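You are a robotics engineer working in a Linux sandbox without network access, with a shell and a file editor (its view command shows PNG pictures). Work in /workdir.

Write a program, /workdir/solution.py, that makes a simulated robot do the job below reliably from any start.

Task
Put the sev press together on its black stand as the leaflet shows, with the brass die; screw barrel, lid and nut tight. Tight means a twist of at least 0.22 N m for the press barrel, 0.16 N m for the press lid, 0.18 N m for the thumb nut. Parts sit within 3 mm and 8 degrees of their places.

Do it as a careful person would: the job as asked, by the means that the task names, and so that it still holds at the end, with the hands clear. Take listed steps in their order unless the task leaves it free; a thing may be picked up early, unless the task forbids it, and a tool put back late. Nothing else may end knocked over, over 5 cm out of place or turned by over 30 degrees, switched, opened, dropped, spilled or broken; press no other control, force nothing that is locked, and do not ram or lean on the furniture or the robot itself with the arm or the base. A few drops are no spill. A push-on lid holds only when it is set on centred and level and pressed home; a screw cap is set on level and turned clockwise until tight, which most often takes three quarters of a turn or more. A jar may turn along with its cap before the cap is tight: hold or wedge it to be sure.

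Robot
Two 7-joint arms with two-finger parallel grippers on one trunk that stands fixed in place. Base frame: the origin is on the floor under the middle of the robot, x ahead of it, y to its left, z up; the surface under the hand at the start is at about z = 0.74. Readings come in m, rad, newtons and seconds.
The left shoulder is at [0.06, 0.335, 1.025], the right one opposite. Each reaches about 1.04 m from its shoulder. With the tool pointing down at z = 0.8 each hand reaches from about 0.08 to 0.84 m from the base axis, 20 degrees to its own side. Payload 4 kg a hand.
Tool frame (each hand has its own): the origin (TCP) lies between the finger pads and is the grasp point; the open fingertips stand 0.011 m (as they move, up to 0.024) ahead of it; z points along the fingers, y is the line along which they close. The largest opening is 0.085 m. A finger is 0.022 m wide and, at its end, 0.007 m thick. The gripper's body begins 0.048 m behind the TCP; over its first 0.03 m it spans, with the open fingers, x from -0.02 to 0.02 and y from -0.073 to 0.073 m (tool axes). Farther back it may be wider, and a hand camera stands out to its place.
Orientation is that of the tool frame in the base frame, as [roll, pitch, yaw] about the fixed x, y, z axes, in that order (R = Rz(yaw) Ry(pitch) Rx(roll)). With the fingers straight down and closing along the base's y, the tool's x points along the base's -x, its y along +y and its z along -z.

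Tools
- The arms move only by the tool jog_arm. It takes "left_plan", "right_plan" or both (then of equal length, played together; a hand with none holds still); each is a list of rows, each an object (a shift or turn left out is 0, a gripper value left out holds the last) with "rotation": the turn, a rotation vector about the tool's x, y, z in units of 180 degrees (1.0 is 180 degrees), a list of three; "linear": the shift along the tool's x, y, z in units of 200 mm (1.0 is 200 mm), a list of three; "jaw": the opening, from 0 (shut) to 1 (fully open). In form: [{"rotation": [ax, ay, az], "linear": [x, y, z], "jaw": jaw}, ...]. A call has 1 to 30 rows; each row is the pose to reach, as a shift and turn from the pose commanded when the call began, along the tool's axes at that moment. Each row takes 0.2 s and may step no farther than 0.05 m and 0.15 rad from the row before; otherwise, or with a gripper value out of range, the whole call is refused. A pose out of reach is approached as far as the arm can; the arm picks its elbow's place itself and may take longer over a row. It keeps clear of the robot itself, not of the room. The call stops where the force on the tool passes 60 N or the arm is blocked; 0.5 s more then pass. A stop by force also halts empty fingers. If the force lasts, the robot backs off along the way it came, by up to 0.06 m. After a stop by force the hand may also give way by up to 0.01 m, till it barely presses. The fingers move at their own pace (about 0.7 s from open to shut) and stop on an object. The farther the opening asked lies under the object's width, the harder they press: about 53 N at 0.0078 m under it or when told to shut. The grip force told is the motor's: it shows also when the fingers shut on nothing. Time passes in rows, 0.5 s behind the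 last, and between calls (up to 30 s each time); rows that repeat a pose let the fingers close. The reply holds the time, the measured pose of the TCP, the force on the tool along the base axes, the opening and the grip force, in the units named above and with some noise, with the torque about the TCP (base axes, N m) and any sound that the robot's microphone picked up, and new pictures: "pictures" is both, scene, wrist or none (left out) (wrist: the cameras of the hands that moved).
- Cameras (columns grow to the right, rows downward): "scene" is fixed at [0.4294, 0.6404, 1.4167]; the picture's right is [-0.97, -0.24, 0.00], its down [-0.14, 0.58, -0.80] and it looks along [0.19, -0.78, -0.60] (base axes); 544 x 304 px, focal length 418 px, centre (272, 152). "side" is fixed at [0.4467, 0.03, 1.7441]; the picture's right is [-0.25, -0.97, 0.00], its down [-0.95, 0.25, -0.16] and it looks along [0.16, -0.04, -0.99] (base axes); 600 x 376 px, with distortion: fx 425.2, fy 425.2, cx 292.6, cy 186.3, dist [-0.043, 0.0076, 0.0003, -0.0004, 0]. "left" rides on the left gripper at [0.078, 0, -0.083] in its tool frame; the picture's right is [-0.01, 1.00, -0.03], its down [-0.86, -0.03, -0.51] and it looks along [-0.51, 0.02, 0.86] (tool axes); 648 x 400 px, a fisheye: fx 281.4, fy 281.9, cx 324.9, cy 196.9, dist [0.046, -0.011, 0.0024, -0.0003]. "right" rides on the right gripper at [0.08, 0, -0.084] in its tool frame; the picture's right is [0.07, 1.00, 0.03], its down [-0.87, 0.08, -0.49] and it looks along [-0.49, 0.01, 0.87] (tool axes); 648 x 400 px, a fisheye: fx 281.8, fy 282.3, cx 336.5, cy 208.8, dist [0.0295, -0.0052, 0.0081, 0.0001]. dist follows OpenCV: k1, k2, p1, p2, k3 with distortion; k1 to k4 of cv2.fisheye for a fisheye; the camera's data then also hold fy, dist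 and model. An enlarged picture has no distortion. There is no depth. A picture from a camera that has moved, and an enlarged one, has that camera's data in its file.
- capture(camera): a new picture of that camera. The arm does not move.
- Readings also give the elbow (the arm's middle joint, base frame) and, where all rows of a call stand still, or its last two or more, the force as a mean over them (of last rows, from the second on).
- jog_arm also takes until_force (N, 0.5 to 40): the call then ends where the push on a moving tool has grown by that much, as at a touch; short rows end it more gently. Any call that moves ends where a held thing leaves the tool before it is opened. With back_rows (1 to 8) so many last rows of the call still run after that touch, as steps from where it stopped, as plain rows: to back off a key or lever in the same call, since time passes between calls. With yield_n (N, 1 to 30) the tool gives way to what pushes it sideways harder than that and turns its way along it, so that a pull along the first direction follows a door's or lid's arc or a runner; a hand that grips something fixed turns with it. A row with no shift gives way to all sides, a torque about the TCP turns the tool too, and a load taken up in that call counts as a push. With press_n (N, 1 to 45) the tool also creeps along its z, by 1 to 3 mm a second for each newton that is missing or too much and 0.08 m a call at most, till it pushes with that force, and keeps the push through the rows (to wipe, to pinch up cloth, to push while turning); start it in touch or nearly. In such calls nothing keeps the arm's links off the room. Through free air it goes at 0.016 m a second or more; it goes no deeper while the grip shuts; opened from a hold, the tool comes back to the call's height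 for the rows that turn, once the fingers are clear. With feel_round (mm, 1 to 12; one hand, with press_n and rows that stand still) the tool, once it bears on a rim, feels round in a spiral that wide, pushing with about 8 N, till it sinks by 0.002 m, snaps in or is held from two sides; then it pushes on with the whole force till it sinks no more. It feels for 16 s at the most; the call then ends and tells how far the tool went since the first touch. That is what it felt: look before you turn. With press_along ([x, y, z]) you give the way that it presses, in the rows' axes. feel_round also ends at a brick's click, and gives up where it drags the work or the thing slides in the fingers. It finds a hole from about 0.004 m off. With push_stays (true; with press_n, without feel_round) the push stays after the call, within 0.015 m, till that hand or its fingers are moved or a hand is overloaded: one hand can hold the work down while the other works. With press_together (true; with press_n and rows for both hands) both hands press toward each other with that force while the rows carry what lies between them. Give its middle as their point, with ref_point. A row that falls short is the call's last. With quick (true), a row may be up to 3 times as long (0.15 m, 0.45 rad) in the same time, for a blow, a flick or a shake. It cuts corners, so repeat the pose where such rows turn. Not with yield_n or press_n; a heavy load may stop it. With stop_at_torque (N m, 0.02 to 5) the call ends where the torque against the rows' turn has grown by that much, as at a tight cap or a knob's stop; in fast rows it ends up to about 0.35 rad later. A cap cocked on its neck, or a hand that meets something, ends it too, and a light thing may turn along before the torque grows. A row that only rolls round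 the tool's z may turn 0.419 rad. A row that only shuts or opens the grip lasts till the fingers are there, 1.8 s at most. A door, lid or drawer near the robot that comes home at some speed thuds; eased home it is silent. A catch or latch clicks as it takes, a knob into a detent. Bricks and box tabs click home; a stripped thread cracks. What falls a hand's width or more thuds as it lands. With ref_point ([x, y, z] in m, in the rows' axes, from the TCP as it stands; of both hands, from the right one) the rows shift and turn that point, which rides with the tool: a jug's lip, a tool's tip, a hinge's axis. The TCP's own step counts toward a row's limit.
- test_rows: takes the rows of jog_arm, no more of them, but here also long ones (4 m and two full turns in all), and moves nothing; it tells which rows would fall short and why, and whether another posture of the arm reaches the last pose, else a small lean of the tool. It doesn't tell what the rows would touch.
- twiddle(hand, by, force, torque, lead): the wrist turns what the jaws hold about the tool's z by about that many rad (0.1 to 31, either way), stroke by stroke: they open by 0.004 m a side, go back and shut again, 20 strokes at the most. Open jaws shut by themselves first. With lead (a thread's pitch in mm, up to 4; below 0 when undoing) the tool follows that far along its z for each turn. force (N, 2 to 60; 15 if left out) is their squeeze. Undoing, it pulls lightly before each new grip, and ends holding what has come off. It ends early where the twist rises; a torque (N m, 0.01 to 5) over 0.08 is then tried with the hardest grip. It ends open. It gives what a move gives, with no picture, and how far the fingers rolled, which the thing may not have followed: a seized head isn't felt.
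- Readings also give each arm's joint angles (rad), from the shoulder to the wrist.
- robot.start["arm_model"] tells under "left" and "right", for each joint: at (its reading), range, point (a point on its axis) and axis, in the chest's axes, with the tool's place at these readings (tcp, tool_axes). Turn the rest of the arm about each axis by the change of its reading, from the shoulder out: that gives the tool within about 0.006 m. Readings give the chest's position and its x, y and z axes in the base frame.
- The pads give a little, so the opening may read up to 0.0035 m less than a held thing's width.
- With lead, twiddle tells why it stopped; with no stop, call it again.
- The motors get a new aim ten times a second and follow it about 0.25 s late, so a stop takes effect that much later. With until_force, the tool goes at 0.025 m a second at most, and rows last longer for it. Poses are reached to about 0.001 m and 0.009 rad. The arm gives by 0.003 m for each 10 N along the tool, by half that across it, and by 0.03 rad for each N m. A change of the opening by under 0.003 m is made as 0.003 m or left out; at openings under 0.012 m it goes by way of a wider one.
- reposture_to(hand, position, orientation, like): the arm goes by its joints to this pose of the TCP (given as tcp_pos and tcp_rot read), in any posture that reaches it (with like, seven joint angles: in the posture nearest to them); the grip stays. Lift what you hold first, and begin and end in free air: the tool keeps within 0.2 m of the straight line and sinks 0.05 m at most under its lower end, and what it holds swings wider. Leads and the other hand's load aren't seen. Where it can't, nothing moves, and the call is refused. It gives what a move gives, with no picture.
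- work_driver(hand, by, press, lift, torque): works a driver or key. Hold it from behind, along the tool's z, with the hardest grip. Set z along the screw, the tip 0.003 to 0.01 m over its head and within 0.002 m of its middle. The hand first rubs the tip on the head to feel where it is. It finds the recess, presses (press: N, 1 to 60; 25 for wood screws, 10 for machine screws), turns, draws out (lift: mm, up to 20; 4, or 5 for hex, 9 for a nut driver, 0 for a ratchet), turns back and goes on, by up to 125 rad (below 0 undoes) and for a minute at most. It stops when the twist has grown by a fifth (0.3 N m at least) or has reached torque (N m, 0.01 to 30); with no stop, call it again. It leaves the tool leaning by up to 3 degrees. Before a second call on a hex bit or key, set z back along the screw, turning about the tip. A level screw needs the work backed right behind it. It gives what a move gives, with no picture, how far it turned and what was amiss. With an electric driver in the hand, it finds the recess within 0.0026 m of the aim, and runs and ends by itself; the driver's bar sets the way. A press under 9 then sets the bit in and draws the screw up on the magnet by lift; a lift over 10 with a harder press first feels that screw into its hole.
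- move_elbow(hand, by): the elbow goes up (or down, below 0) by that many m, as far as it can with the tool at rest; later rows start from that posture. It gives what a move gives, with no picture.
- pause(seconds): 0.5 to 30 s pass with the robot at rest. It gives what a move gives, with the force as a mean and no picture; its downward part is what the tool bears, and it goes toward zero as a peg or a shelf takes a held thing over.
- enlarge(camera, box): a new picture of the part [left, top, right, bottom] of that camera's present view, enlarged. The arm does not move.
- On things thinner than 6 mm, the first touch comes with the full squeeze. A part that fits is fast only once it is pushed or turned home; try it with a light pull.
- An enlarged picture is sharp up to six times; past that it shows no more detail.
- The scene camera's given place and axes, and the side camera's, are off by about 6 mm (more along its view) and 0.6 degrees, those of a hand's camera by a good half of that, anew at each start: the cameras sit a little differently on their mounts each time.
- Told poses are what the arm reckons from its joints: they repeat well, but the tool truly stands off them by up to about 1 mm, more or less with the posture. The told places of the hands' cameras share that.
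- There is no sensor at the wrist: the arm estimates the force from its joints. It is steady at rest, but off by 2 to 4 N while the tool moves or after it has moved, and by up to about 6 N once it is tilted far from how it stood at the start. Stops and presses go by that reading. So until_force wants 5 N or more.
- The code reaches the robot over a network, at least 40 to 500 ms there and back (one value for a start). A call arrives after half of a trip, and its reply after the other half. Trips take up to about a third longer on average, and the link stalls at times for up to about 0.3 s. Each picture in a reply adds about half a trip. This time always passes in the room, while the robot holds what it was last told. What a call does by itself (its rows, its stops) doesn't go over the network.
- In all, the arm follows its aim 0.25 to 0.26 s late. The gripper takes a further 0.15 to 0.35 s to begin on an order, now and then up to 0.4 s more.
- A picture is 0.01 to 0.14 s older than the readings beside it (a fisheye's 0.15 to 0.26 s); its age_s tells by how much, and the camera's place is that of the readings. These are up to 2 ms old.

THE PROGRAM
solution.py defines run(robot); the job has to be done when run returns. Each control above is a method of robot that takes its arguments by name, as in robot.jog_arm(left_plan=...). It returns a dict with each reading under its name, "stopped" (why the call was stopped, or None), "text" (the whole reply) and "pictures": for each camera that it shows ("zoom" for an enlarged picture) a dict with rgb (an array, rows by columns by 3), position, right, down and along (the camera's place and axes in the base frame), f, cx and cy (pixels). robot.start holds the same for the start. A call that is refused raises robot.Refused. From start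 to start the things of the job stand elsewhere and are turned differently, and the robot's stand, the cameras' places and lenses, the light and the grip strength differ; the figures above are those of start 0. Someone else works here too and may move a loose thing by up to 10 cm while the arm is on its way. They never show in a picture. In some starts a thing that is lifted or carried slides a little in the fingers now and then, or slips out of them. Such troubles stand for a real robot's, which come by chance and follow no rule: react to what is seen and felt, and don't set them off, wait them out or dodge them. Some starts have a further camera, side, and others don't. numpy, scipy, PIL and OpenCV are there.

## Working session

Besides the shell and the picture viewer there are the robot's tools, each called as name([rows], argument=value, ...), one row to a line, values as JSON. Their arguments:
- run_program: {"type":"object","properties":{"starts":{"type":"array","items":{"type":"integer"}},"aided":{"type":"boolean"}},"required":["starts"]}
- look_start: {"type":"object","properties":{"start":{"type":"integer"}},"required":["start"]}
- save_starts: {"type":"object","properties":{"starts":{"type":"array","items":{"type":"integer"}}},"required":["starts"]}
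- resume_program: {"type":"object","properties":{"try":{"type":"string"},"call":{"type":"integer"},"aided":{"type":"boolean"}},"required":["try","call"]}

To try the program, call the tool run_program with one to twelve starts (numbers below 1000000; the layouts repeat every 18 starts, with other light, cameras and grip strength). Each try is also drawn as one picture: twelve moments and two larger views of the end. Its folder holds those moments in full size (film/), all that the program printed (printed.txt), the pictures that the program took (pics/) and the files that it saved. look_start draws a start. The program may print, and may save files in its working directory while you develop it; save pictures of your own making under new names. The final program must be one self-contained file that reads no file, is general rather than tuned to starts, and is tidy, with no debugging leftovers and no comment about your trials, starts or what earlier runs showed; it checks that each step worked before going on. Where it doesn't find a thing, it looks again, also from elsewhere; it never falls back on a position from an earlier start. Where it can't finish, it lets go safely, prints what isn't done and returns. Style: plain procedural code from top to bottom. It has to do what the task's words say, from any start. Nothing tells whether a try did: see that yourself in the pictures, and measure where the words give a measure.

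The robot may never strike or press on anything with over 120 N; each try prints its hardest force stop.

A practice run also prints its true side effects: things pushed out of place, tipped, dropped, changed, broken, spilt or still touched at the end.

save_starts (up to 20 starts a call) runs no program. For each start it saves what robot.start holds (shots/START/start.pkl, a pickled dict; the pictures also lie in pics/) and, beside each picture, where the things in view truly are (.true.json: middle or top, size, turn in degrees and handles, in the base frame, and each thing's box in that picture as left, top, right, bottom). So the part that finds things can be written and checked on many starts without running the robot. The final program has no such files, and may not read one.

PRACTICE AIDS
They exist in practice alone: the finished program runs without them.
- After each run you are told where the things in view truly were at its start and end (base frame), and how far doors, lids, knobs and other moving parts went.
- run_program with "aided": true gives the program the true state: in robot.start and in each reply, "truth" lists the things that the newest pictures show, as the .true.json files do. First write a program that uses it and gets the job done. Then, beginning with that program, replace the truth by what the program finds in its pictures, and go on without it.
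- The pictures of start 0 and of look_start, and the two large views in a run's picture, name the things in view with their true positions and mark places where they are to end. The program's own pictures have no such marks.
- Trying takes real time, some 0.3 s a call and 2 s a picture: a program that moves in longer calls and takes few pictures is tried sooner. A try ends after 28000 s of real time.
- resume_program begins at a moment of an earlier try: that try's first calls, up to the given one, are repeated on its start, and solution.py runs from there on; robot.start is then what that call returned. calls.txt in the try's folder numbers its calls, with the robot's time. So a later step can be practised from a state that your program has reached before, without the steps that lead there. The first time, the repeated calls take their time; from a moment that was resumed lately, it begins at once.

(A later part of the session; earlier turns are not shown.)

```bash
cd /workdir && ls && wc -l src/* && cat mk.sh && cat src/a_motion.py
```

```text
exp
mk.sh
pics
runs
shots
solution.py
src
start0
tools
  236 src/a_motion.py
  108 src/b_vision.py
  163 src/c_shapes.py
  189 src/d_room.py
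  107 src/e_find.py
  263 src/f_parts.py
  230 src/g_plan.py
  361 src/h_steps.py
  185 src/i_job.py
 1842 total
#!/bin/bash
cd /workdir; cat src/[a-y]_*.py "$@" > solution.py; python -c "import solution" && rm -rf __pycache__
"""Puts the sev press together on its stand, working from the pictures of the two hand cameras."""
from contextlib import suppress
from types import SimpleNamespace

import cv2
import numpy as np
from scipy import ndimage
from scipy.optimize import least_squares
from scipy.spatial import cKDTree
from scipy.spatial.transform import Rotation

UP = np.array([0.0, 0.0, 1.0])
LEVEL = np.eye(3)
QUARTER = np.pi / 2
HANDS = ("left", "right")
OTHER = {"left": "right", "right": "left"}
SIDE = {"left": 1.0, "right": -1.0}
FULL_GAP = 0.085
UPPER_ARM, FOREARM = 0.42, 0.315
WRIST_BACK = 0.31      # from the TCP back to the wrist joint
ARM_REACH = 0.722      # from the shoulder to the wrist joint, with a reserve
ARM_FOLDED = 0.4       # with the wrist joint nearer than this, the elbow swings out

S = SimpleNamespace()  # the robot, its last readings and all that has been found out so far


class Trouble(Exception):
    """A step did not go as planned, and may be tried again."""


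class Lost(Exception):
    """The job can't go on."""


# ---------------------------------------------------------------- poses and moves
# A pose is [x, y, z, heading, lean, roll]. The camera stands on the side of the heading, and the
# fingers swing toward that side by the lean. With no roll they close along a level line.

def wrap(angle):
    return (angle + np.pi) % (2 * np.pi) - np.pi


def toward(heading):
    return np.array([np.cos(heading), np.sin(heading), 0.0])


def spin(angle):
    return Rotation.from_rotvec(UP * angle).as_matrix()


def tilted(angle):
    return Rotation.from_rotvec([0, angle, 0]).as_matrix()


def axes(heading, lean, roll=0.0):
    return Rotation.from_euler("ZXY", [heading, roll, -lean]).as_matrix() * [1, -1, -1]


def apart(one, other):
    return np.hypot(one[0] - other[0], one[1] - other[1])


def shifted(pose, by):
    return np.r_[pose[:3] + by, pose[3:]]


def swung(pose, centre, angle):
    """A pose turned about the upright line through a centre."""
    return np.r_[centre + spin(angle) @ (pose[:3] - centre), pose[3] + angle, pose[4:]]


def bearing(hand, point):
    return np.arctan2(point[1] - S.shoulder[hand][1], point[0] - S.shoulder[hand][0])


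def outward(hand, point, heading):
    """A heading, counted so that the wrist never turns through its stop."""
    return bearing(hand, point) + wrap(heading - bearing(hand, point))


def tool(hand):
    """The measured place and axes of a tool."""
    turn = Rotation.from_euler("xyz", S.read[hand + "_tcp_rot"])
    return np.array(S.read[hand + "_tcp_pos"]), turn.as_matrix()


def pose_of(hand):
    """The pose that a hand was last sent to."""
    place, turn = S.aim[hand]
    heading, roll, back = Rotation.from_matrix(turn * [1, -1, -1]).as_euler("ZXY")
    return np.r_[place, outward(hand, place, heading), -back, roll]


def call(name, **arguments):
    reply = getattr(S.robot, name)(**arguments)
    if "left_tcp_pos" in reply:
        S.read = reply
    return reply


def steps(start, poses, step=0.045, turn=0.14):
    """Cuts the way through some poses into pieces that are short enough for rows."""
    out = []
    for pose in poses:
        change = pose - start
        angle = np.linalg.norm(change[3:]) * (1 + max(abs(start[5]), abs(pose[5])) / 2)
        count = int(max(np.linalg.norm(change[:3]) / step, angle / turn) - 1e-6) + 1
        out += [start + change * (k + 1) / count for k in range(count)]
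        start = pose
    return out


def rows_for(hand, poses, gap=None):
    place, turn = S.aim[hand]
    rows = []
    for pose in poses:
        rotation = Rotation.from_matrix(turn.T @ axes(*pose[3:])).as_rotvec()
        rows.append({"linear": (turn.T @ (pose[:3] - place) / 0.2).tolist(), "rotation": (rotation / np.pi).tolist()})
        if gap is not None:
            rows[-1]["jaw"] = float(np.clip(gap / FULL_GAP, 0, 1))
    return rows


def play(ways, gap=None, **options):
    """Plays lists of row poses, one for each hand that moves, and ends at the first stop."""
    count = max(len(way) for way in ways.values())
    for first in range(0, count, 30):
        last = min(first + 30, count)
        parts = {hand: [way[min(k, len(way) - 1)] for k in range(first, last)] for hand, way in ways.items()}
        plans = {hand + "_plan": rows_for(hand, part, gap) for hand, part in parts.items()}
        reply = call("jog_arm", **plans, **{**options, **({"pictures": "none"} if last < count else {})})
        for hand, part in parts.items():
            S.aim[hand] = (part[-1][:3], axes(*part[-1][3:]))
            if reply["stopped"] or "press_n" in options or f"{hand} hand out of reach" in reply["text"]:
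                S.aim[hand] = tool(hand)
        if "left the tool" in str(reply["stopped"]):
            S.holds.clear()
            raise Trouble("a part has slipped out of the fingers")
        if reply["stopped"]:
            break
    return reply


def move(hand, *poses, gap=None, step=0.045, turn=0.14, **options):
    return play({hand: steps(pose_of(hand), poses, step, turn)}, gap, **options)


def can_follow(hand, poses):
    chosen = [poses[k] for k in np.unique(np.linspace(0, len(poses) - 1, 30).astype(int))]
    try:
        text = call("test_rows", **{hand + "_plan": rows_for(hand, chosen)})["text"]
    except S.robot.Refused as refusal:
        note("test refused", refusal)
        return False
    note("test", text[:150])
    return "every row is in reach" in text


def gap_of(hand):
    return S.read[hand + "_finger_gap"]


def grip(hand, gap):
    call("jog_arm", **{hand + "_plan": [{"jaw": float(np.clip(gap / FULL_GAP, 0, 1))}]})
    return gap_of(hand)


def stretch(hand, pose):
    """How far the wrist joint is from the shoulder."""
    return np.linalg.norm(pose[:3] - axes(*pose[3:])[:, 2] * WRIST_BACK - S.shoulder[hand])


def strain(hand, pose):
    """How awkward a pose is for an arm with its elbow up; infinite where it can't be had."""
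    turn = axes(*pose[3:])
    wrist = pose[:3] - turn[:, 2] * WRIST_BACK
    length = stretch(hand, pose)
    if not ARM_FOLDED - 0.07 < length <= ARM_REACH:
        return np.inf
    slope = (np.arcsin((wrist - S.shoulder[hand])[2] / length)
             - np.arccos((length ** 2 + FOREARM ** 2 - UPPER_ARM ** 2) / (2 * length * FOREARM)))
    forearm = (toward(bearing(hand, wrist)) * np.cos(slope) + UP * np.sin(slope)) @ turn
    bend, roll = np.arccos(forearm[2]), np.arctan2(forearm[1], forearm[0])
    if bend > 1.9 or abs(roll) > 2.7:
        return np.inf
    return 15 * max(length - 0.69, ARM_FOLDED + 0.02 - length, 0) + 3 * max(0.35 - bend, 0) + 0.12 * roll ** 2


def within_reach(hand, pose):
    """The pose, shifted toward the shoulder or away from it as far as needed."""
    pose = pose.copy()
    for _ in range(20):
        length = stretch(hand, pose)
        excess = length - np.clip(length, ARM_FOLDED - 0.07, ARM_REACH)
        if excess == 0:
            break
        pose[:3] -= (excess + 0.0005 * np.sign(excess)) * toward(bearing(hand, pose))
    return pose


def begin(robot):
    S.robot, S.read = robot, robot.start
    chest = np.array(robot.start["chest position"])
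    S.shoulder = {hand: chest + robot.start["arm_model"][hand]["point"][1] for hand in HANDS}
    S.aim = {hand: tool(hand) for hand in HANDS}
    S.mount = {hand: np.zeros(6) for hand in HANDS}
    S.wide, S.table_tone, S.axis, S.lying, S.holds = {}, {}, {}, {}, {}
    S.built, S.tried, S.decoys = [], [], {name: [] for name in PARTS}
    S.mishaps = 0
    S.handle = 0.0
    S.table = 0.74
    S.middle = 0.1
    S.room = np.ones((*GRID.shape[:2], 1))


def rest_pose(hand):
    return np.array([0.46, S.middle + SIDE[hand] * 0.29, 1.06, 0, 0.3, 0])


def straighten(hand):
    """Brings an arm to rest by its joints, with the elbow up and a little inward."""
    pose, side = rest_pose(hand), SIDE[hand]
    for swivel in (1.2, 1.1, 1.3, 0.8, 0.4):
        with suppress(S.robot.Refused):
            call("reposture_to", hand=hand, position=pose[:3].tolist(),
                 orientation=Rotation.from_matrix(axes(*pose[3:])).as_euler("xyz").tolist(),
                 like=[-swivel * side, 0.2, -swivel * side, 1.8, 0.2 * side, 1.05, 0])
            S.aim[hand] = (pose[:3], axes(*pose[3:]))
            note("straighten", hand, swivel, S.read[hand + "_elbow"])
            return


def elbow_out(hand):
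    """How far an elbow has swung outward from the upright plane through the shoulder and the wrist."""
    place, turn = tool(hand)
    return (S.read[hand + "_elbow"] - S.shoulder[hand]) @ toward(bearing(hand, place - turn[:, 2] * WRIST_BACK) + SIDE[hand] * QUARTER)
```

```bash
cd /workdir && cat src/f_parts.py src/g_plan.py
```

```text
# ---------------------------------------------------------------- finding the parts

def brass(view):
    _, red, yellow = cv2.split(view.colour)
    return ramp(yellow - abs(red), 0.03, 0.2)


def reddish(view):
    _, red, yellow = cv2.split(view.colour)
    return ramp(red - 0.6 * abs(yellow), 0.04, 0.14)


def grey(view):
    light, red, yellow = cv2.split(view.colour)
    return ramp(light, -0.8, -0.5) * ramp(np.hypot(red, yellow), 0.2, 0.1)


def plain(view):
    return grey(view) * ramp(view.colour[..., 0], -0.6, -0.3) * (1 - view.bare)


# For each part: its colour, and the ways it may rest, the usual one first. Such a stance is the
# tilt about the part's y, the height of its middle, and its size seen from above along x and y.
ON_REST = (0, 0.015, 0.024, 0.024)
LOOKS = {
    "die": (brass, [(0, 0.0055, 0.045, 0.045), (np.pi, 0.0055, 0.045, 0.045), (QUARTER, 0.0225, 0.014, 0.045)]),
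    "ring": (reddish, [(0, 0.004, 0.056, 0.056)]),
    "barrel": (plain, [(1.625, 0.0283, 0.125, 0.056), (0, 0.0595, 0.062, 0.062)]),
    "plunger": (plain, [(0, 0.078, 0.044, 0.044), (1.69, 0.0133, 0.16, 0.018)]),
    "lid": (brass, [(0, 0.009, 0.059, 0.059), (np.pi, 0.009, 0.059, 0.059), (QUARTER, 0.0294, 0.02, 0.059)]),
    "buffer": (black, [(0, 0.007, 0.026, 0.026), (QUARTER, 0.0129, 0.016, 0.026)]),
    "handle": (reddish, [(0, 0.009, 0.024, 0.122), (QUARTER, 0.011, 0.02, 0.122)]),
    "washer": (grey, [ON_REST, (0, 0.001, 0.024, 0.024)]),
    "nut": (brass, [(0, 0.006, 0.028, 0.028), (QUARTER, 0.0137, 0.014, 0.028)]),
}
ALL_ROUND = np.linspace(0, 2 * np.pi, 29, endpoint=False)


def middle_of(part):
    return part.place + part.turn[:, 2] * height_of(part.name) / 2


def span_of(name):
    return max(LOOKS[name][1][0][2:])


def twist_of(turn):
    return np.arctan2(-turn[0, 1], turn[1, 1])


def off_part(part):
    return outside(GRID - middle_of(part), part.stance[2:], twist_of(part.turn))


def on_rest(part):
    return part.stance == ON_REST


def colour_share(views, part):
    """How much of a part's outline has the colour that it should have."""
    shares = []
    for view in views:
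        pixels = outline_in(view, part.name, part.place, part.turn)[1]
        rating = cv2.dilate(LOOKS[part.name][0](view), disc(1.5))
        shares.append(read_at(rating, pixels[None]).mean() if len(pixels) else 0)
    return np.mean(shares)


def leaning_stances(name):
    """The ways a part may lie when it is propped on something."""
    long = height_of(name) > 0.1
    last = max(QUARTER, *(stance[0] for stance in LOOKS[name][1]))
    for tilt in np.arange(1, 2.2, 0.1) if long else np.arange(0.1, last, 0.22):
        points = (body_points(name) - UP * height_of(name) / 2) @ tilted(tilt).T
        yield (tilt, 0.002 - points[:, 2].min(), *np.ptp(points[:, :2], axis=0))


def floor_under(point):
    return np.r_[point[:2], S.table + 0.008 * (off_plate(point) < 0)]


def fit_stance(views, name, stance, spot, twists, seeds=3):
    """Fits a part that rests on a spot or near it."""
    turn = tilted(stance[0])
    askew = 0.06 if off_plate(spot) < max(stance[2:]) / 2 or stance not in LOOKS[name][1] else 0.003
    part = locate(views, name, spot + UP * stance[1] - turn[:, 2] * height_of(name) / 2, turn, 0.013,
                  [0.004, 0.004, 0.0007 + 0.04 * askew, askew, askew, 0.05], twists if stance[2] != stance[3] else [0], seeds=seeds)
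    part.stance, part.floor = stance, spot[2]
    return part


def both_ways(twist, count, step):
    """Some twists round a given one and round its opposite."""
    return np.add.outer([twist, twist + np.pi], (np.arange(count) - count // 2) * step).ravel()


def rims(views, radius, height):
    """A map of how well a circle shows at some height, in the two views that show it best."""
    x, y = PATCH[..., 0], PATCH[..., 1]
    band = abs(np.hypot(x, y) - radius) < 0.6 * CELL
    circle, maps = band / band.sum() * np.exp(2j * np.arctan2(y, x)), []
    for view in views:
        pixels = fine(project(view, COARSE + UP * (S.table + height)))
        along_x, along_y = np.gradient(read_at(view.colour, pixels)[..., 0])
        edges = (along_x + 1j * along_y) ** 2
        edges *= read_at(view.clear, pixels) / (abs(edges) + (4 * view.grain) ** 2)
        maps.append(cv2.dilate(cv2.filter2D(edges.real, -1, circle.real) + cv2.filter2D(edges.imag, -1, circle.imag), None))
    return cv2.GaussianBlur(np.sort(maps, 0)[-2:].mean(0), (0, 0), 0.7)


def blobs(seen, size, twist):
    """A map of how well a patch of some size stands out from what is round it."""
    off = outside(PATCH, size, twist)
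    body, surround = off < 0, abs(off - 0.007) < 0.004
    return cv2.filter2D(seen, -1, body / body.sum() - surround / surround.sum())


def candidates(views, name, stance):
    """Things that may be this part in this stance."""
    colour, (_, height, *size) = LOOKS[name][0], stance
    taken = (S.heights > 0).astype(np.uint8)
    large = cv2.morphologyEx(taken * (off_plate(GRID) > 0), cv2.MORPH_OPEN, np.ones((85, 85)))
    twists = np.arange(0, np.pi, 0.1) if size[0] != size[1] else [0]
    if name == "washer":   # bare steel may be just as grey as the table
        ratings = [rims(views, size[0] / 2, height)]
    else:
        seen = from_above(views, colour, height if height < 0.07 else 0.01) * (taken > large)
        ratings = [blobs(seen, size, twist) for twist in twists]
    found = []
    count = (4 if len(twists) > 1 else 7) * (2 if colour in (plain, grey) else 1)
    handy = outside(GRID - [S.stand[0] - 0.06, S.stand[1], 0], (0.72, 1.0), 0, 0.1) < 0
    for spot in peaks(np.max(ratings, 0) * (handy > cv2.dilate(large, disc(6))), 0.025, count):
        row, column = np.round((spot[:2] - CORNER) / CELL).astype(int)
        twist = twists[np.argmax([rating[row, column] for rating in ratings])]
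        near = steepest(views, spot, 4)
        if near and all(apart(spot, decoy) > 0.012 for decoy in S.decoys[name]):
            part = fit_stance(near, name, stance, floor_under(spot), both_ways(twist, 5, 0.07))
            part.merit = part.score * ramp(colour_share(near, part), 0.4, 0.9)
            found += [part] * int(part.merit > 0.08)
    return sorted(found, key=lambda part: -part.merit)


def blocks_over(floor):
    return [block for block in press_blocks(S.built).values() if block.top > floor - S.table + 0.01]


def blank_blocks(views, blocks):
    for block in blocks:
        patch = block.centre + PATCH[outside(PATCH, *block.shape) < 0.0015]
        for view in views:
            blank(view, np.vstack([patch + UP * max(block.bottom, 0.025), patch + UP * block.top]))
    return views


def look_round(shift):
    """Surveys the table anew, with the tall parts that still lie on it."""
    views = blank_blocks(survey(shift), blocks_over(S.table))
    S.heights = carve(views)
    S.lying = {name: part for name in ("barrel", "plunger") if name not in S.built
               for part in candidates(views, name, LOOKS[name][1][0])[:1]}
    map_room(S.built)
    return views


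def hidden_share(point, eye, blocks):
    """How much of what lies round a point is hidden from an eye by some blocks."""
    rays = point + level_shifts(0.015, 0.0075)[:, None] + np.linspace(0.02, 0.8, 50)[:, None] * (eye - point)
    heights, hidden = rays[..., 2] - S.table, np.zeros(len(rays), bool)
    for block in blocks:
        hidden |= ((outside(rays - block.centre, *block.shape) < 0) & (block.bottom < heights) & (heights < block.top)).any(1)
    return hidden.mean()


def look_closely(hand, point, radius, distance, blocks=()):
    """Two enlarged pictures of a point, from above and at a slant, or from lower down where blocks are in the way."""
    views, points = [], hand_points(FULL_GAP)
    steep = [(0, 0, 0.5), (0, 0, 0.3), (0, 0, 0.1)]
    slanted = [(-0.5, 0, 0.7), (-0.4, 0, 0.45), (0, 0.45, 0.5), (0, -0.45, 0.5), (0.2, 0.4, 0.15), (0.2, -0.4, 0.15)]
    low = [viewpoint(hand, point + spin(heading) @ [ahead, 0, height], heading, lean)
           for ahead, height, lean in ((-0.16, 0.24, 0.7), (-0.22, 0.2, 0.9))
           for heading in bearing(hand, point) + np.array([0, 0.5, -0.5, 1, -1, 1.5, -1.5, 2, -2])]
    for choices in (steep, slanted):
        poses = [viewpoint(hand, point + spin(heading) @ [ahead, aside, 1] * distance, heading, lean)
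                 for heading in bearing(hand, point) + SIDE[hand] * np.array([0, 0.7]) for ahead, aside, lean in choices] + low
        costs = []
        for rank, pose in enumerate(poses):
            eye = placed(pose, camera_on(hand))
            costs.append(0.05 * rank + min(strain(hand, pose), 6) + min(crowding(clearance(pose, points) - 0.01), 50)
                         + 8 * hidden_share(point, eye, blocks)
                         + 20 * any(np.linalg.norm(eye - view.eye) < 0.25 * distance for view in views))
        travel(hand, poses[np.argmin(costs)], FULL_GAP)
        views.append(close_view(hand, point, radius))
    return blank_blocks(views, blocks)


def look_at_spot(spot, radius):
    """Two close views of a spot where a part may rest."""
    hand = "left" if spot[1] > 0 else "right"
    park(OTHER[hand])
    height = 0.42 if apart(spot, S.stand) < 0.2 and S.built else 0.34
    return look_closely(hand, spot + UP * 0.01, radius, S.table + height - spot[2] - 0.01, blocks_over(spot[2]))


def inspect(guess):
    """Looks closely at what may be a part. Returns the part in the stance that fits best."""
    name, spot, twist = guess.name, np.r_[middle_of(guess)[:2], guess.floor], twist_of(guess.turn)
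    views = look_at_spot(spot, max(*guess.stance[2:], height_of(name)) / 2 + 0.025)

    def worth(fit):
        return (fit.score - 0.3) * sum(len(outline_in(view, name, fit.place, fit.turn)[0]) for view in views)

    fits = [fit_stance(views, name, stance, spot, both_ways(twist, 9, 0.03) if stance == guess.stance else ALL_ROUND)
            for stance in LOOKS[name][1]]
    part = max(fits, key=worth)
    if on_rest(part):
        rest = locate(views, "rest", part.place - UP * 0.014, LEVEL, 0.006, LOOSE, np.arange(0, np.pi, 0.03))
        part.turn, part.score = rest.turn, min(part.score, rest.score + 0.2)
        note("rest", rest.score)
    note("inspect", name, np.array([fit.score for fit in fits]), part.stance[0], middle_of(part), twist_of(part.turn))
    if part.score < PARTS[name].sure:
        twists = both_ways(twist, 11, 0.05) if max(guess.stance[2:]) > 0.1 else ALL_ROUND
        part = max([part] + [fit_stance(views, name, stance, spot, twists, 2) for stance in leaning_stances(name)], key=worth)
        note("leaning", part.score, np.arccos(part.turn[2, 2]), middle_of(part))
    return part


def on_block(name, block):
    """What looks most like a part that has fallen on a block of the stand or the press."""
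    top, offsets = block.centre + UP * block.top, level_shifts(0.08, 0.018)
    views = look_at_spot(top, max(block.shape[0]) / 2 + 0.025)
    fits = [fit_stance(views, name, stance, top + offset, ALL_ROUND, 1)
            for offset in offsets[outside(offsets, *block.shape) < 0.005] for stance in LOOKS[name][1] if stance != ON_REST]
    return max(fits, key=lambda fit: fit.score)


def guesses(name, views, usual):
    """Things that may be a part, the likeliest first. The wider searches are made only once they are needed."""
    yield from usual[:1]
    others = usual + [part for stance in LOOKS[name][1][1:] for part in candidates(views, name, stance)]
    others.sort(key=lambda part: -part.merit)
    yield from others[:3]
    for key, block in press_blocks(S.built).items():
        if key in ("front", "back", "bridge", "lid", "handle") and height_of(name) < 0.1:
            yield on_block(name, block)
    yield from others[3:8]


def find(name):
    for shift in SURVEY_SHIFTS:
        views = look_round(shift)
        usual, tried = candidates(views, name, LOOKS[name][1][0]), []
        for guess in guesses(name, views, usual):
            note("guess", name, guess.stance[0], middle_of(guess), guess.score)
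            if any(np.linalg.norm(middle_of(guess) - middle) < 0.012 for middle in tried):
                continue
            tried.append(middle_of(guess))
            part = inspect(guess)
            if part.score > PARTS[name].sure:
                S.decoys[name] += [middle_of(other) for other in usual if apart(other.place, part.place) > 0.12]
                return part
    raise Lost(f"the {name} is nowhere to be seen")


# ---------------------------------------------------------------- choosing grips

def kind_of(width, squeeze, corner, entry, rest, home, pitch, lean, sure, guide):
    sizes = dict(width=width, squeeze=squeeze, corner=corner, entry=entry, rest=rest, home=home, pitch=pitch)
    return SimpleNamespace(**{key: value / 1000 for key, value in sizes.items()}, lean=lean, sure=sure, guide=guide)


# In the leaflet's order. In mm: the width in the grip, the squeeze, the height of the pads' lowest
# corner over the part's foot; the foot's height over the table where the part meets the press, where
# it comes to rest and where it is home; the thread's pitch. Then the best lean, the score of a fit
# that can be trusted, and the thing by which the part is aimed.
PARTS = {
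    "die": kind_of(45, 3.5, 4.5, 82, 79, 79, 0, 0.3, 0.55, "neck"),
    "ring": kind_of(6, 3.5, 3, 90, 82, 82, 0, 0, 0.6, "die"),
    "barrel": kind_of(51, 8, 80, 90, 78, 71, 3, 0.45, 0.4, None),
    "plunger": kind_of(12, 7, 106, 190, 90, 90, 0, 0.55, 0.45, "barrel"),
    "lid": kind_of(59, 6, 3, 246, 185, 178, 3, 0.55, 0.55, "stud"),
    "buffer": kind_of(25.6, 2.5, 2, 246, 196, 196, 0, 0.45, 0.55, "stud"),
    "handle": kind_of(22, 6, 2.5, 246, 215, 215, 0, 0.6, 0.55, "stud"),
    "washer": kind_of(24, 4, -5, 246, 233, 233, 0, 0.45, 0.65, "stud"),
    "nut": kind_of(28, 6, 3, 246, 242.5, 235, 1.25, 0.5, 0.52, "stud"),
}
OFF_CENTRE = {"ring": 0.0237}   # the soft ring is held by its wall
LET_FALL = {"ring": 0.005, "washer": 0.006}   # the fingers keep these from going all the way down
EITHER_WAY_UP = ("ring", "buffer", "handle", "washer", "nut")
OFF_BEARING = np.arange(-2.4, 2.41, 0.2)
HOVER = 0.03
NUDGES = [toward(2.4 * k) * (0.001 + 0.00015 * k) for k in range(9)]


def open_gap(name):
    return PARTS[name].width + (0.018 if name in ("ring", "barrel", "plunger") else 0.01)


def stands(part):
    return part.turn[2, 2] > 0.7


def lies_well(part):
    return part.stance in LOOKS[part.name][1] and part.floor == S.table


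def pads_on(point, floor, width, heading, lean, roll=0.0):
    """The pose with the pads on a point, or as far above it as keeps them over a floor."""
    turn = axes(heading, lean, roll)
    lowest = point[2] - abs(turn[2]) @ [0.011, width / 2 + 0.016, 0.012]
    return np.r_[point - turn[:, 2] * (tip(width) - 0.012) + UP * max(floor - lowest, 0), heading, lean, roll]


def by_corners(pose):
    """Shifts a pose so that the pads' lowest corners come to what was under their middles."""
    ahead = 0.011 * np.cos(pose[4]) * np.clip(pose[4] / 0.15, -1, 1) - 0.012 * np.sin(pose[4])
    return shifted(pose, 0.8 * ahead * toward(pose[3]))


def is_thin(part):
    return part.name == "washer" and not on_rest(part)


def grasp_pose(part, *angles):
    kind = PARTS[part.name]
    if is_thin(part):
        return by_corners(pads_on(part.place, part.floor, kind.width, *angles))
    if stands(part):
        point = part.place + part.turn[:, 2] * kind.corner - axes(*angles)[:, 1] * OFF_CENTRE.get(part.name, 0)
        return pads_on(point, point[2], kind.width, *angles)
    point = part.place + part.turn[:, 2] * max(kind.corner, height_of(part.name) / 2)
    return pads_on(point, middle_of(part)[2] - part.stance[1] + 0.002, kind.width, *angles)


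def points_of(part):
    return part.place + body_points(part.name) @ part.turn.T


def hold_of(part, place, turn):
    """How a part lies in a hand, in the tool's frame, and the lean at which it stands upright."""
    axis = turn.T @ part.turn[:, 2]
    return SimpleNamespace(name=part.name, middle=turn.T @ (middle_of(part) - place), points=(points_of(part) - place) @ turn,
                           axis=axis, lean=np.arctan2(axis[0], -axis[2]), gap=open_gap(part.name))


def load_at(hold, place, turn):
    """The foot and axes of a held part."""
    own = turn @ axes(-QUARTER, hold.lean).T
    return place + turn @ hold.middle - own[:, 2] * height_of(hold.name) / 2, own


def pose_with(hold, middle, *angles):
    """The pose that brings a held part's middle to a place."""
    return np.r_[middle - axes(*angles) @ hold.middle, angles]


def upright_at(hold, foot, heading):
    return pose_with(hold, foot + UP * height_of(hold.name) / 2, heading, hold.lean, 0)


def crowding(room):
    return np.inf if room < 0.002 else 5000 * max(0.02 - room, 0) ** 2


def table_cost(hand, pose, points, floor=0.0):
    """How poor a pose close to the table is. What is no higher than a floor does not count as in the way."""
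    cost, where = strain(hand, shifted(pose, UP * HOVER)), placed(pose, points)
    if cost == np.inf or where[points[:, 2] < -0.012, 2].min() < max(S.table + 0.006, floor + 0.003):
        return np.inf
    where[:, 2] = np.maximum(where[:, 2], floor + 0.01)
    cost += sum(2 * np.exp(-6 * np.sum((pose - other)[3:] ** 2)) for other in S.tried if apart(pose, other) < 0.015)
    return cost + crowding(room_at(where)) + abs(pose[1] - S.shoulder[hand][1])


def grasps(part):
    """All ways to take a part from where it lies, as (cost, hand, pose)."""
    points, twist, found = hand_points(open_gap(part.name)), twist_of(part.turn), []
    for hand in HANDS:
        headings, rolls = bearing(hand, part.place) + OFF_BEARING, [0]
        if part.name == "handle":
            headings = [twist - QUARTER, twist + QUARTER]
        elif abs(part.turn[2, 2]) < 0.7:
            headings, rolls = [twist, twist + np.pi], [0, -0.25, 0.25, -0.5, 0.5] if part.name == "barrel" else [0]
        elif on_rest(part):
            headings = headings[abs(np.sin(headings - twist)) < 0.45]
        for heading in headings:
            for lean in np.arange(-0.8, 1.06, 0.1):
                for roll in rolls:
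                    pose = grasp_pose(part, outward(hand, part.place, heading), lean, roll)
                    cost = table_cost(hand, pose, points) + 2 * abs(roll)
                    if part.name == "washer":
                        cost += 2 * np.sin(heading - twist) ** 2 if on_rest(part) else 3 * abs(lean)
                    found += [(cost, hand, pose)] * int(cost < np.inf)
    return sorted(found, key=lambda grasp: grasp[0])


def ends_on_press(hand, hold):
    """Poses with a held part over the press, as (cost, pose)."""
    kind, points = PARTS[hold.name], hand_points(open_gap(hold.name))
    if not (abs(hold.lean) < 1.7 if hold.name == "barrel" else -0.01 < hold.lean < 0.8):
        return []
    ends = []
    for heading in bearing(hand, S.stand) + OFF_BEARING:
        high, low = (upright_at(hold, S.axis[hand] + UP * height, heading) for height in (kind.entry + HOVER, kind.rest))
        cost = max(strain(hand, high), strain(hand, low)) + (1.5 if kind.lean else 8) * abs(abs(hold.lean) - kind.lean)
        if hold.name == "handle":
            cost += strain(hand, swung(low, S.axis[hand], -SIDE[hand] * 1.8))
        if cost < np.inf:
            ends.append((cost + crowding(clearance(low, points[points[:, 2] < -0.07])), high))
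    return ends


def ends_on_table(hand, hold):
    """Poses with a held part on a free spot of the table, as nearly in its usual stance as may be, as (cost, pose)."""
    handy = np.linalg.norm(GRID[..., :2] - [S.stand[0] - 0.2, SIDE[hand] * 0.12], axis=2)
    spot = GRID.reshape(-1, 3)[np.argmax(np.minimum(S.room[..., 0], 0.12) - 0.25 * handy - (S.heights > 0))]
    points, usual = hand_points(hold.gap), LOOKS[hold.name][1][0][0]
    leans = np.r_[-0.8:1.2:0.19, np.clip(wrap(hold.lean + np.array([usual, -usual])), -0.8, 1.1)]
    choices, ends = [], []
    for lean in np.unique(leans.round(3)):
        for roll in (0, 1, -1) if abs(hold.axis[1]) > 0.7 else [0]:
            upright = axes(0, lean, roll)[2] @ hold.axis
            tilt = np.arccos(np.clip(abs(upright) if hold.name in EITHER_WAY_UP else upright, -1, 1))
            choices.append((abs(tilt - usual) + 0.01 * abs(lean), lean, roll))
    for amiss, lean, roll in sorted(choices)[:5]:
        up = axes(0, lean, roll)[2]
        lowest = min((hold.points @ up).min(), (points[points[:, 2] > -0.07] @ up).min() - 0.007)
        for heading in bearing(hand, spot) + OFF_BEARING[::2]:
            pose = pose_with(hold, spot + UP * (S.table + up @ hold.middle - lowest), heading, lean, roll)
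            ends.append((6 * amiss + table_cost(hand, pose, points) + bool(usual) * abs(np.cos(heading)), pose))
    return ends


def two_best(ends):
    """The cheapest of some ends, and the cheapest with quite another heading."""
    ends = sorted((end for end in ends if end[0] < np.inf), key=lambda end: end[0])
    return ends[:1] + [end for end in ends if abs(end[1][3] - ends[0][1][3]) > 0.7][:1]


def can_pass(hand, start, onward, points):
    """Tells whether an arm can go to a pose and on along a way, from where it is or else from its rest."""
    def passes():
        there = route(hand, pose_of(hand), start, points)
        return can_follow(hand, there) and can_follow(hand, there + onward)

    park(OTHER[hand])
    if not at_rest(hand):
        if passes():
            return True
        park(hand, afresh=True)
    return passes()


def plan(part, onto_press):
    """The best way to take a part and bring it onto the press or to a free spot: hand, grasp and end pose."""
    map_room(S.built, part)
    options, ends, failed = [], {}, []
    for cost, hand, pose in grasps(part):
        hold = hold_of(part, pose[:3], axes(*pose[3:]))
        key = hand, round(hold.lean, 1) if abs(hold.axis[1]) < 0.7 else np.sign(hold.axis[1])
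        if key not in ends:
            ends[key] = two_best((ends_on_press if onto_press else ends_on_table)(hand, hold))
        options += [(cost + more, hand, pose, hold, end) for more, end in ends[key]]
    points = hand_points(open_gap(part.name))
    for cost, hand, pose, hold, end in sorted(options, key=lambda option: option[0]):
        key = np.r_[SIDE[hand], pose[3:], end[3]]
        if len(failed) < 30 and all(abs(key - other).max() > 0.23 for other in failed):
            onward = route(hand, pose, end, np.vstack([points, hold.points]))
            room = min(clearance(passed, points) for passed in onward)
            note("plan", part.name, onto_press, hand, cost, pose, end, room)
            if room >= 0.002 and can_pass(hand, pose, onward, points):
                return hand, pose, end
            failed.append(key)
    return None


def rough_grasps(part):
    """Ways to pinch a part just as it lies, coming along the fingers' own line, as (cost, hand, start, pose, width)."""
    point, found = middle_of(part), []
    floor = max(part.floor, points_of(part)[:, 2].min())
    map_room(S.built, part, hollow=True)
    for hand in HANDS:
        for heading in outward(hand, point, twist_of(part.turn) + np.arange(24) * np.pi / 12):
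            width = np.ptp(points_of(part) @ toward(heading + QUARTER))
            points = hand_points(width + 0.012)
            for lean in np.arange(-0.2, 1.25, 0.2) if width < 0.07 else []:
                pose = pads_on(point, floor + 0.001, width, heading, lean)
                way = [shifted(pose, -axes(heading, lean)[:, 2] * back) for back in (0.09, 0.06, 0.04, 0.02, 0)]
                cost = max(table_cost(hand, passed, points, floor) for passed in way) + 30 * width + 0.3 * abs(lean)
                found += [(cost, hand, way[0], pose, width)] * int(cost < np.inf)
    map_room(S.built)
    return sorted(found, key=lambda grasp: grasp[0])
```

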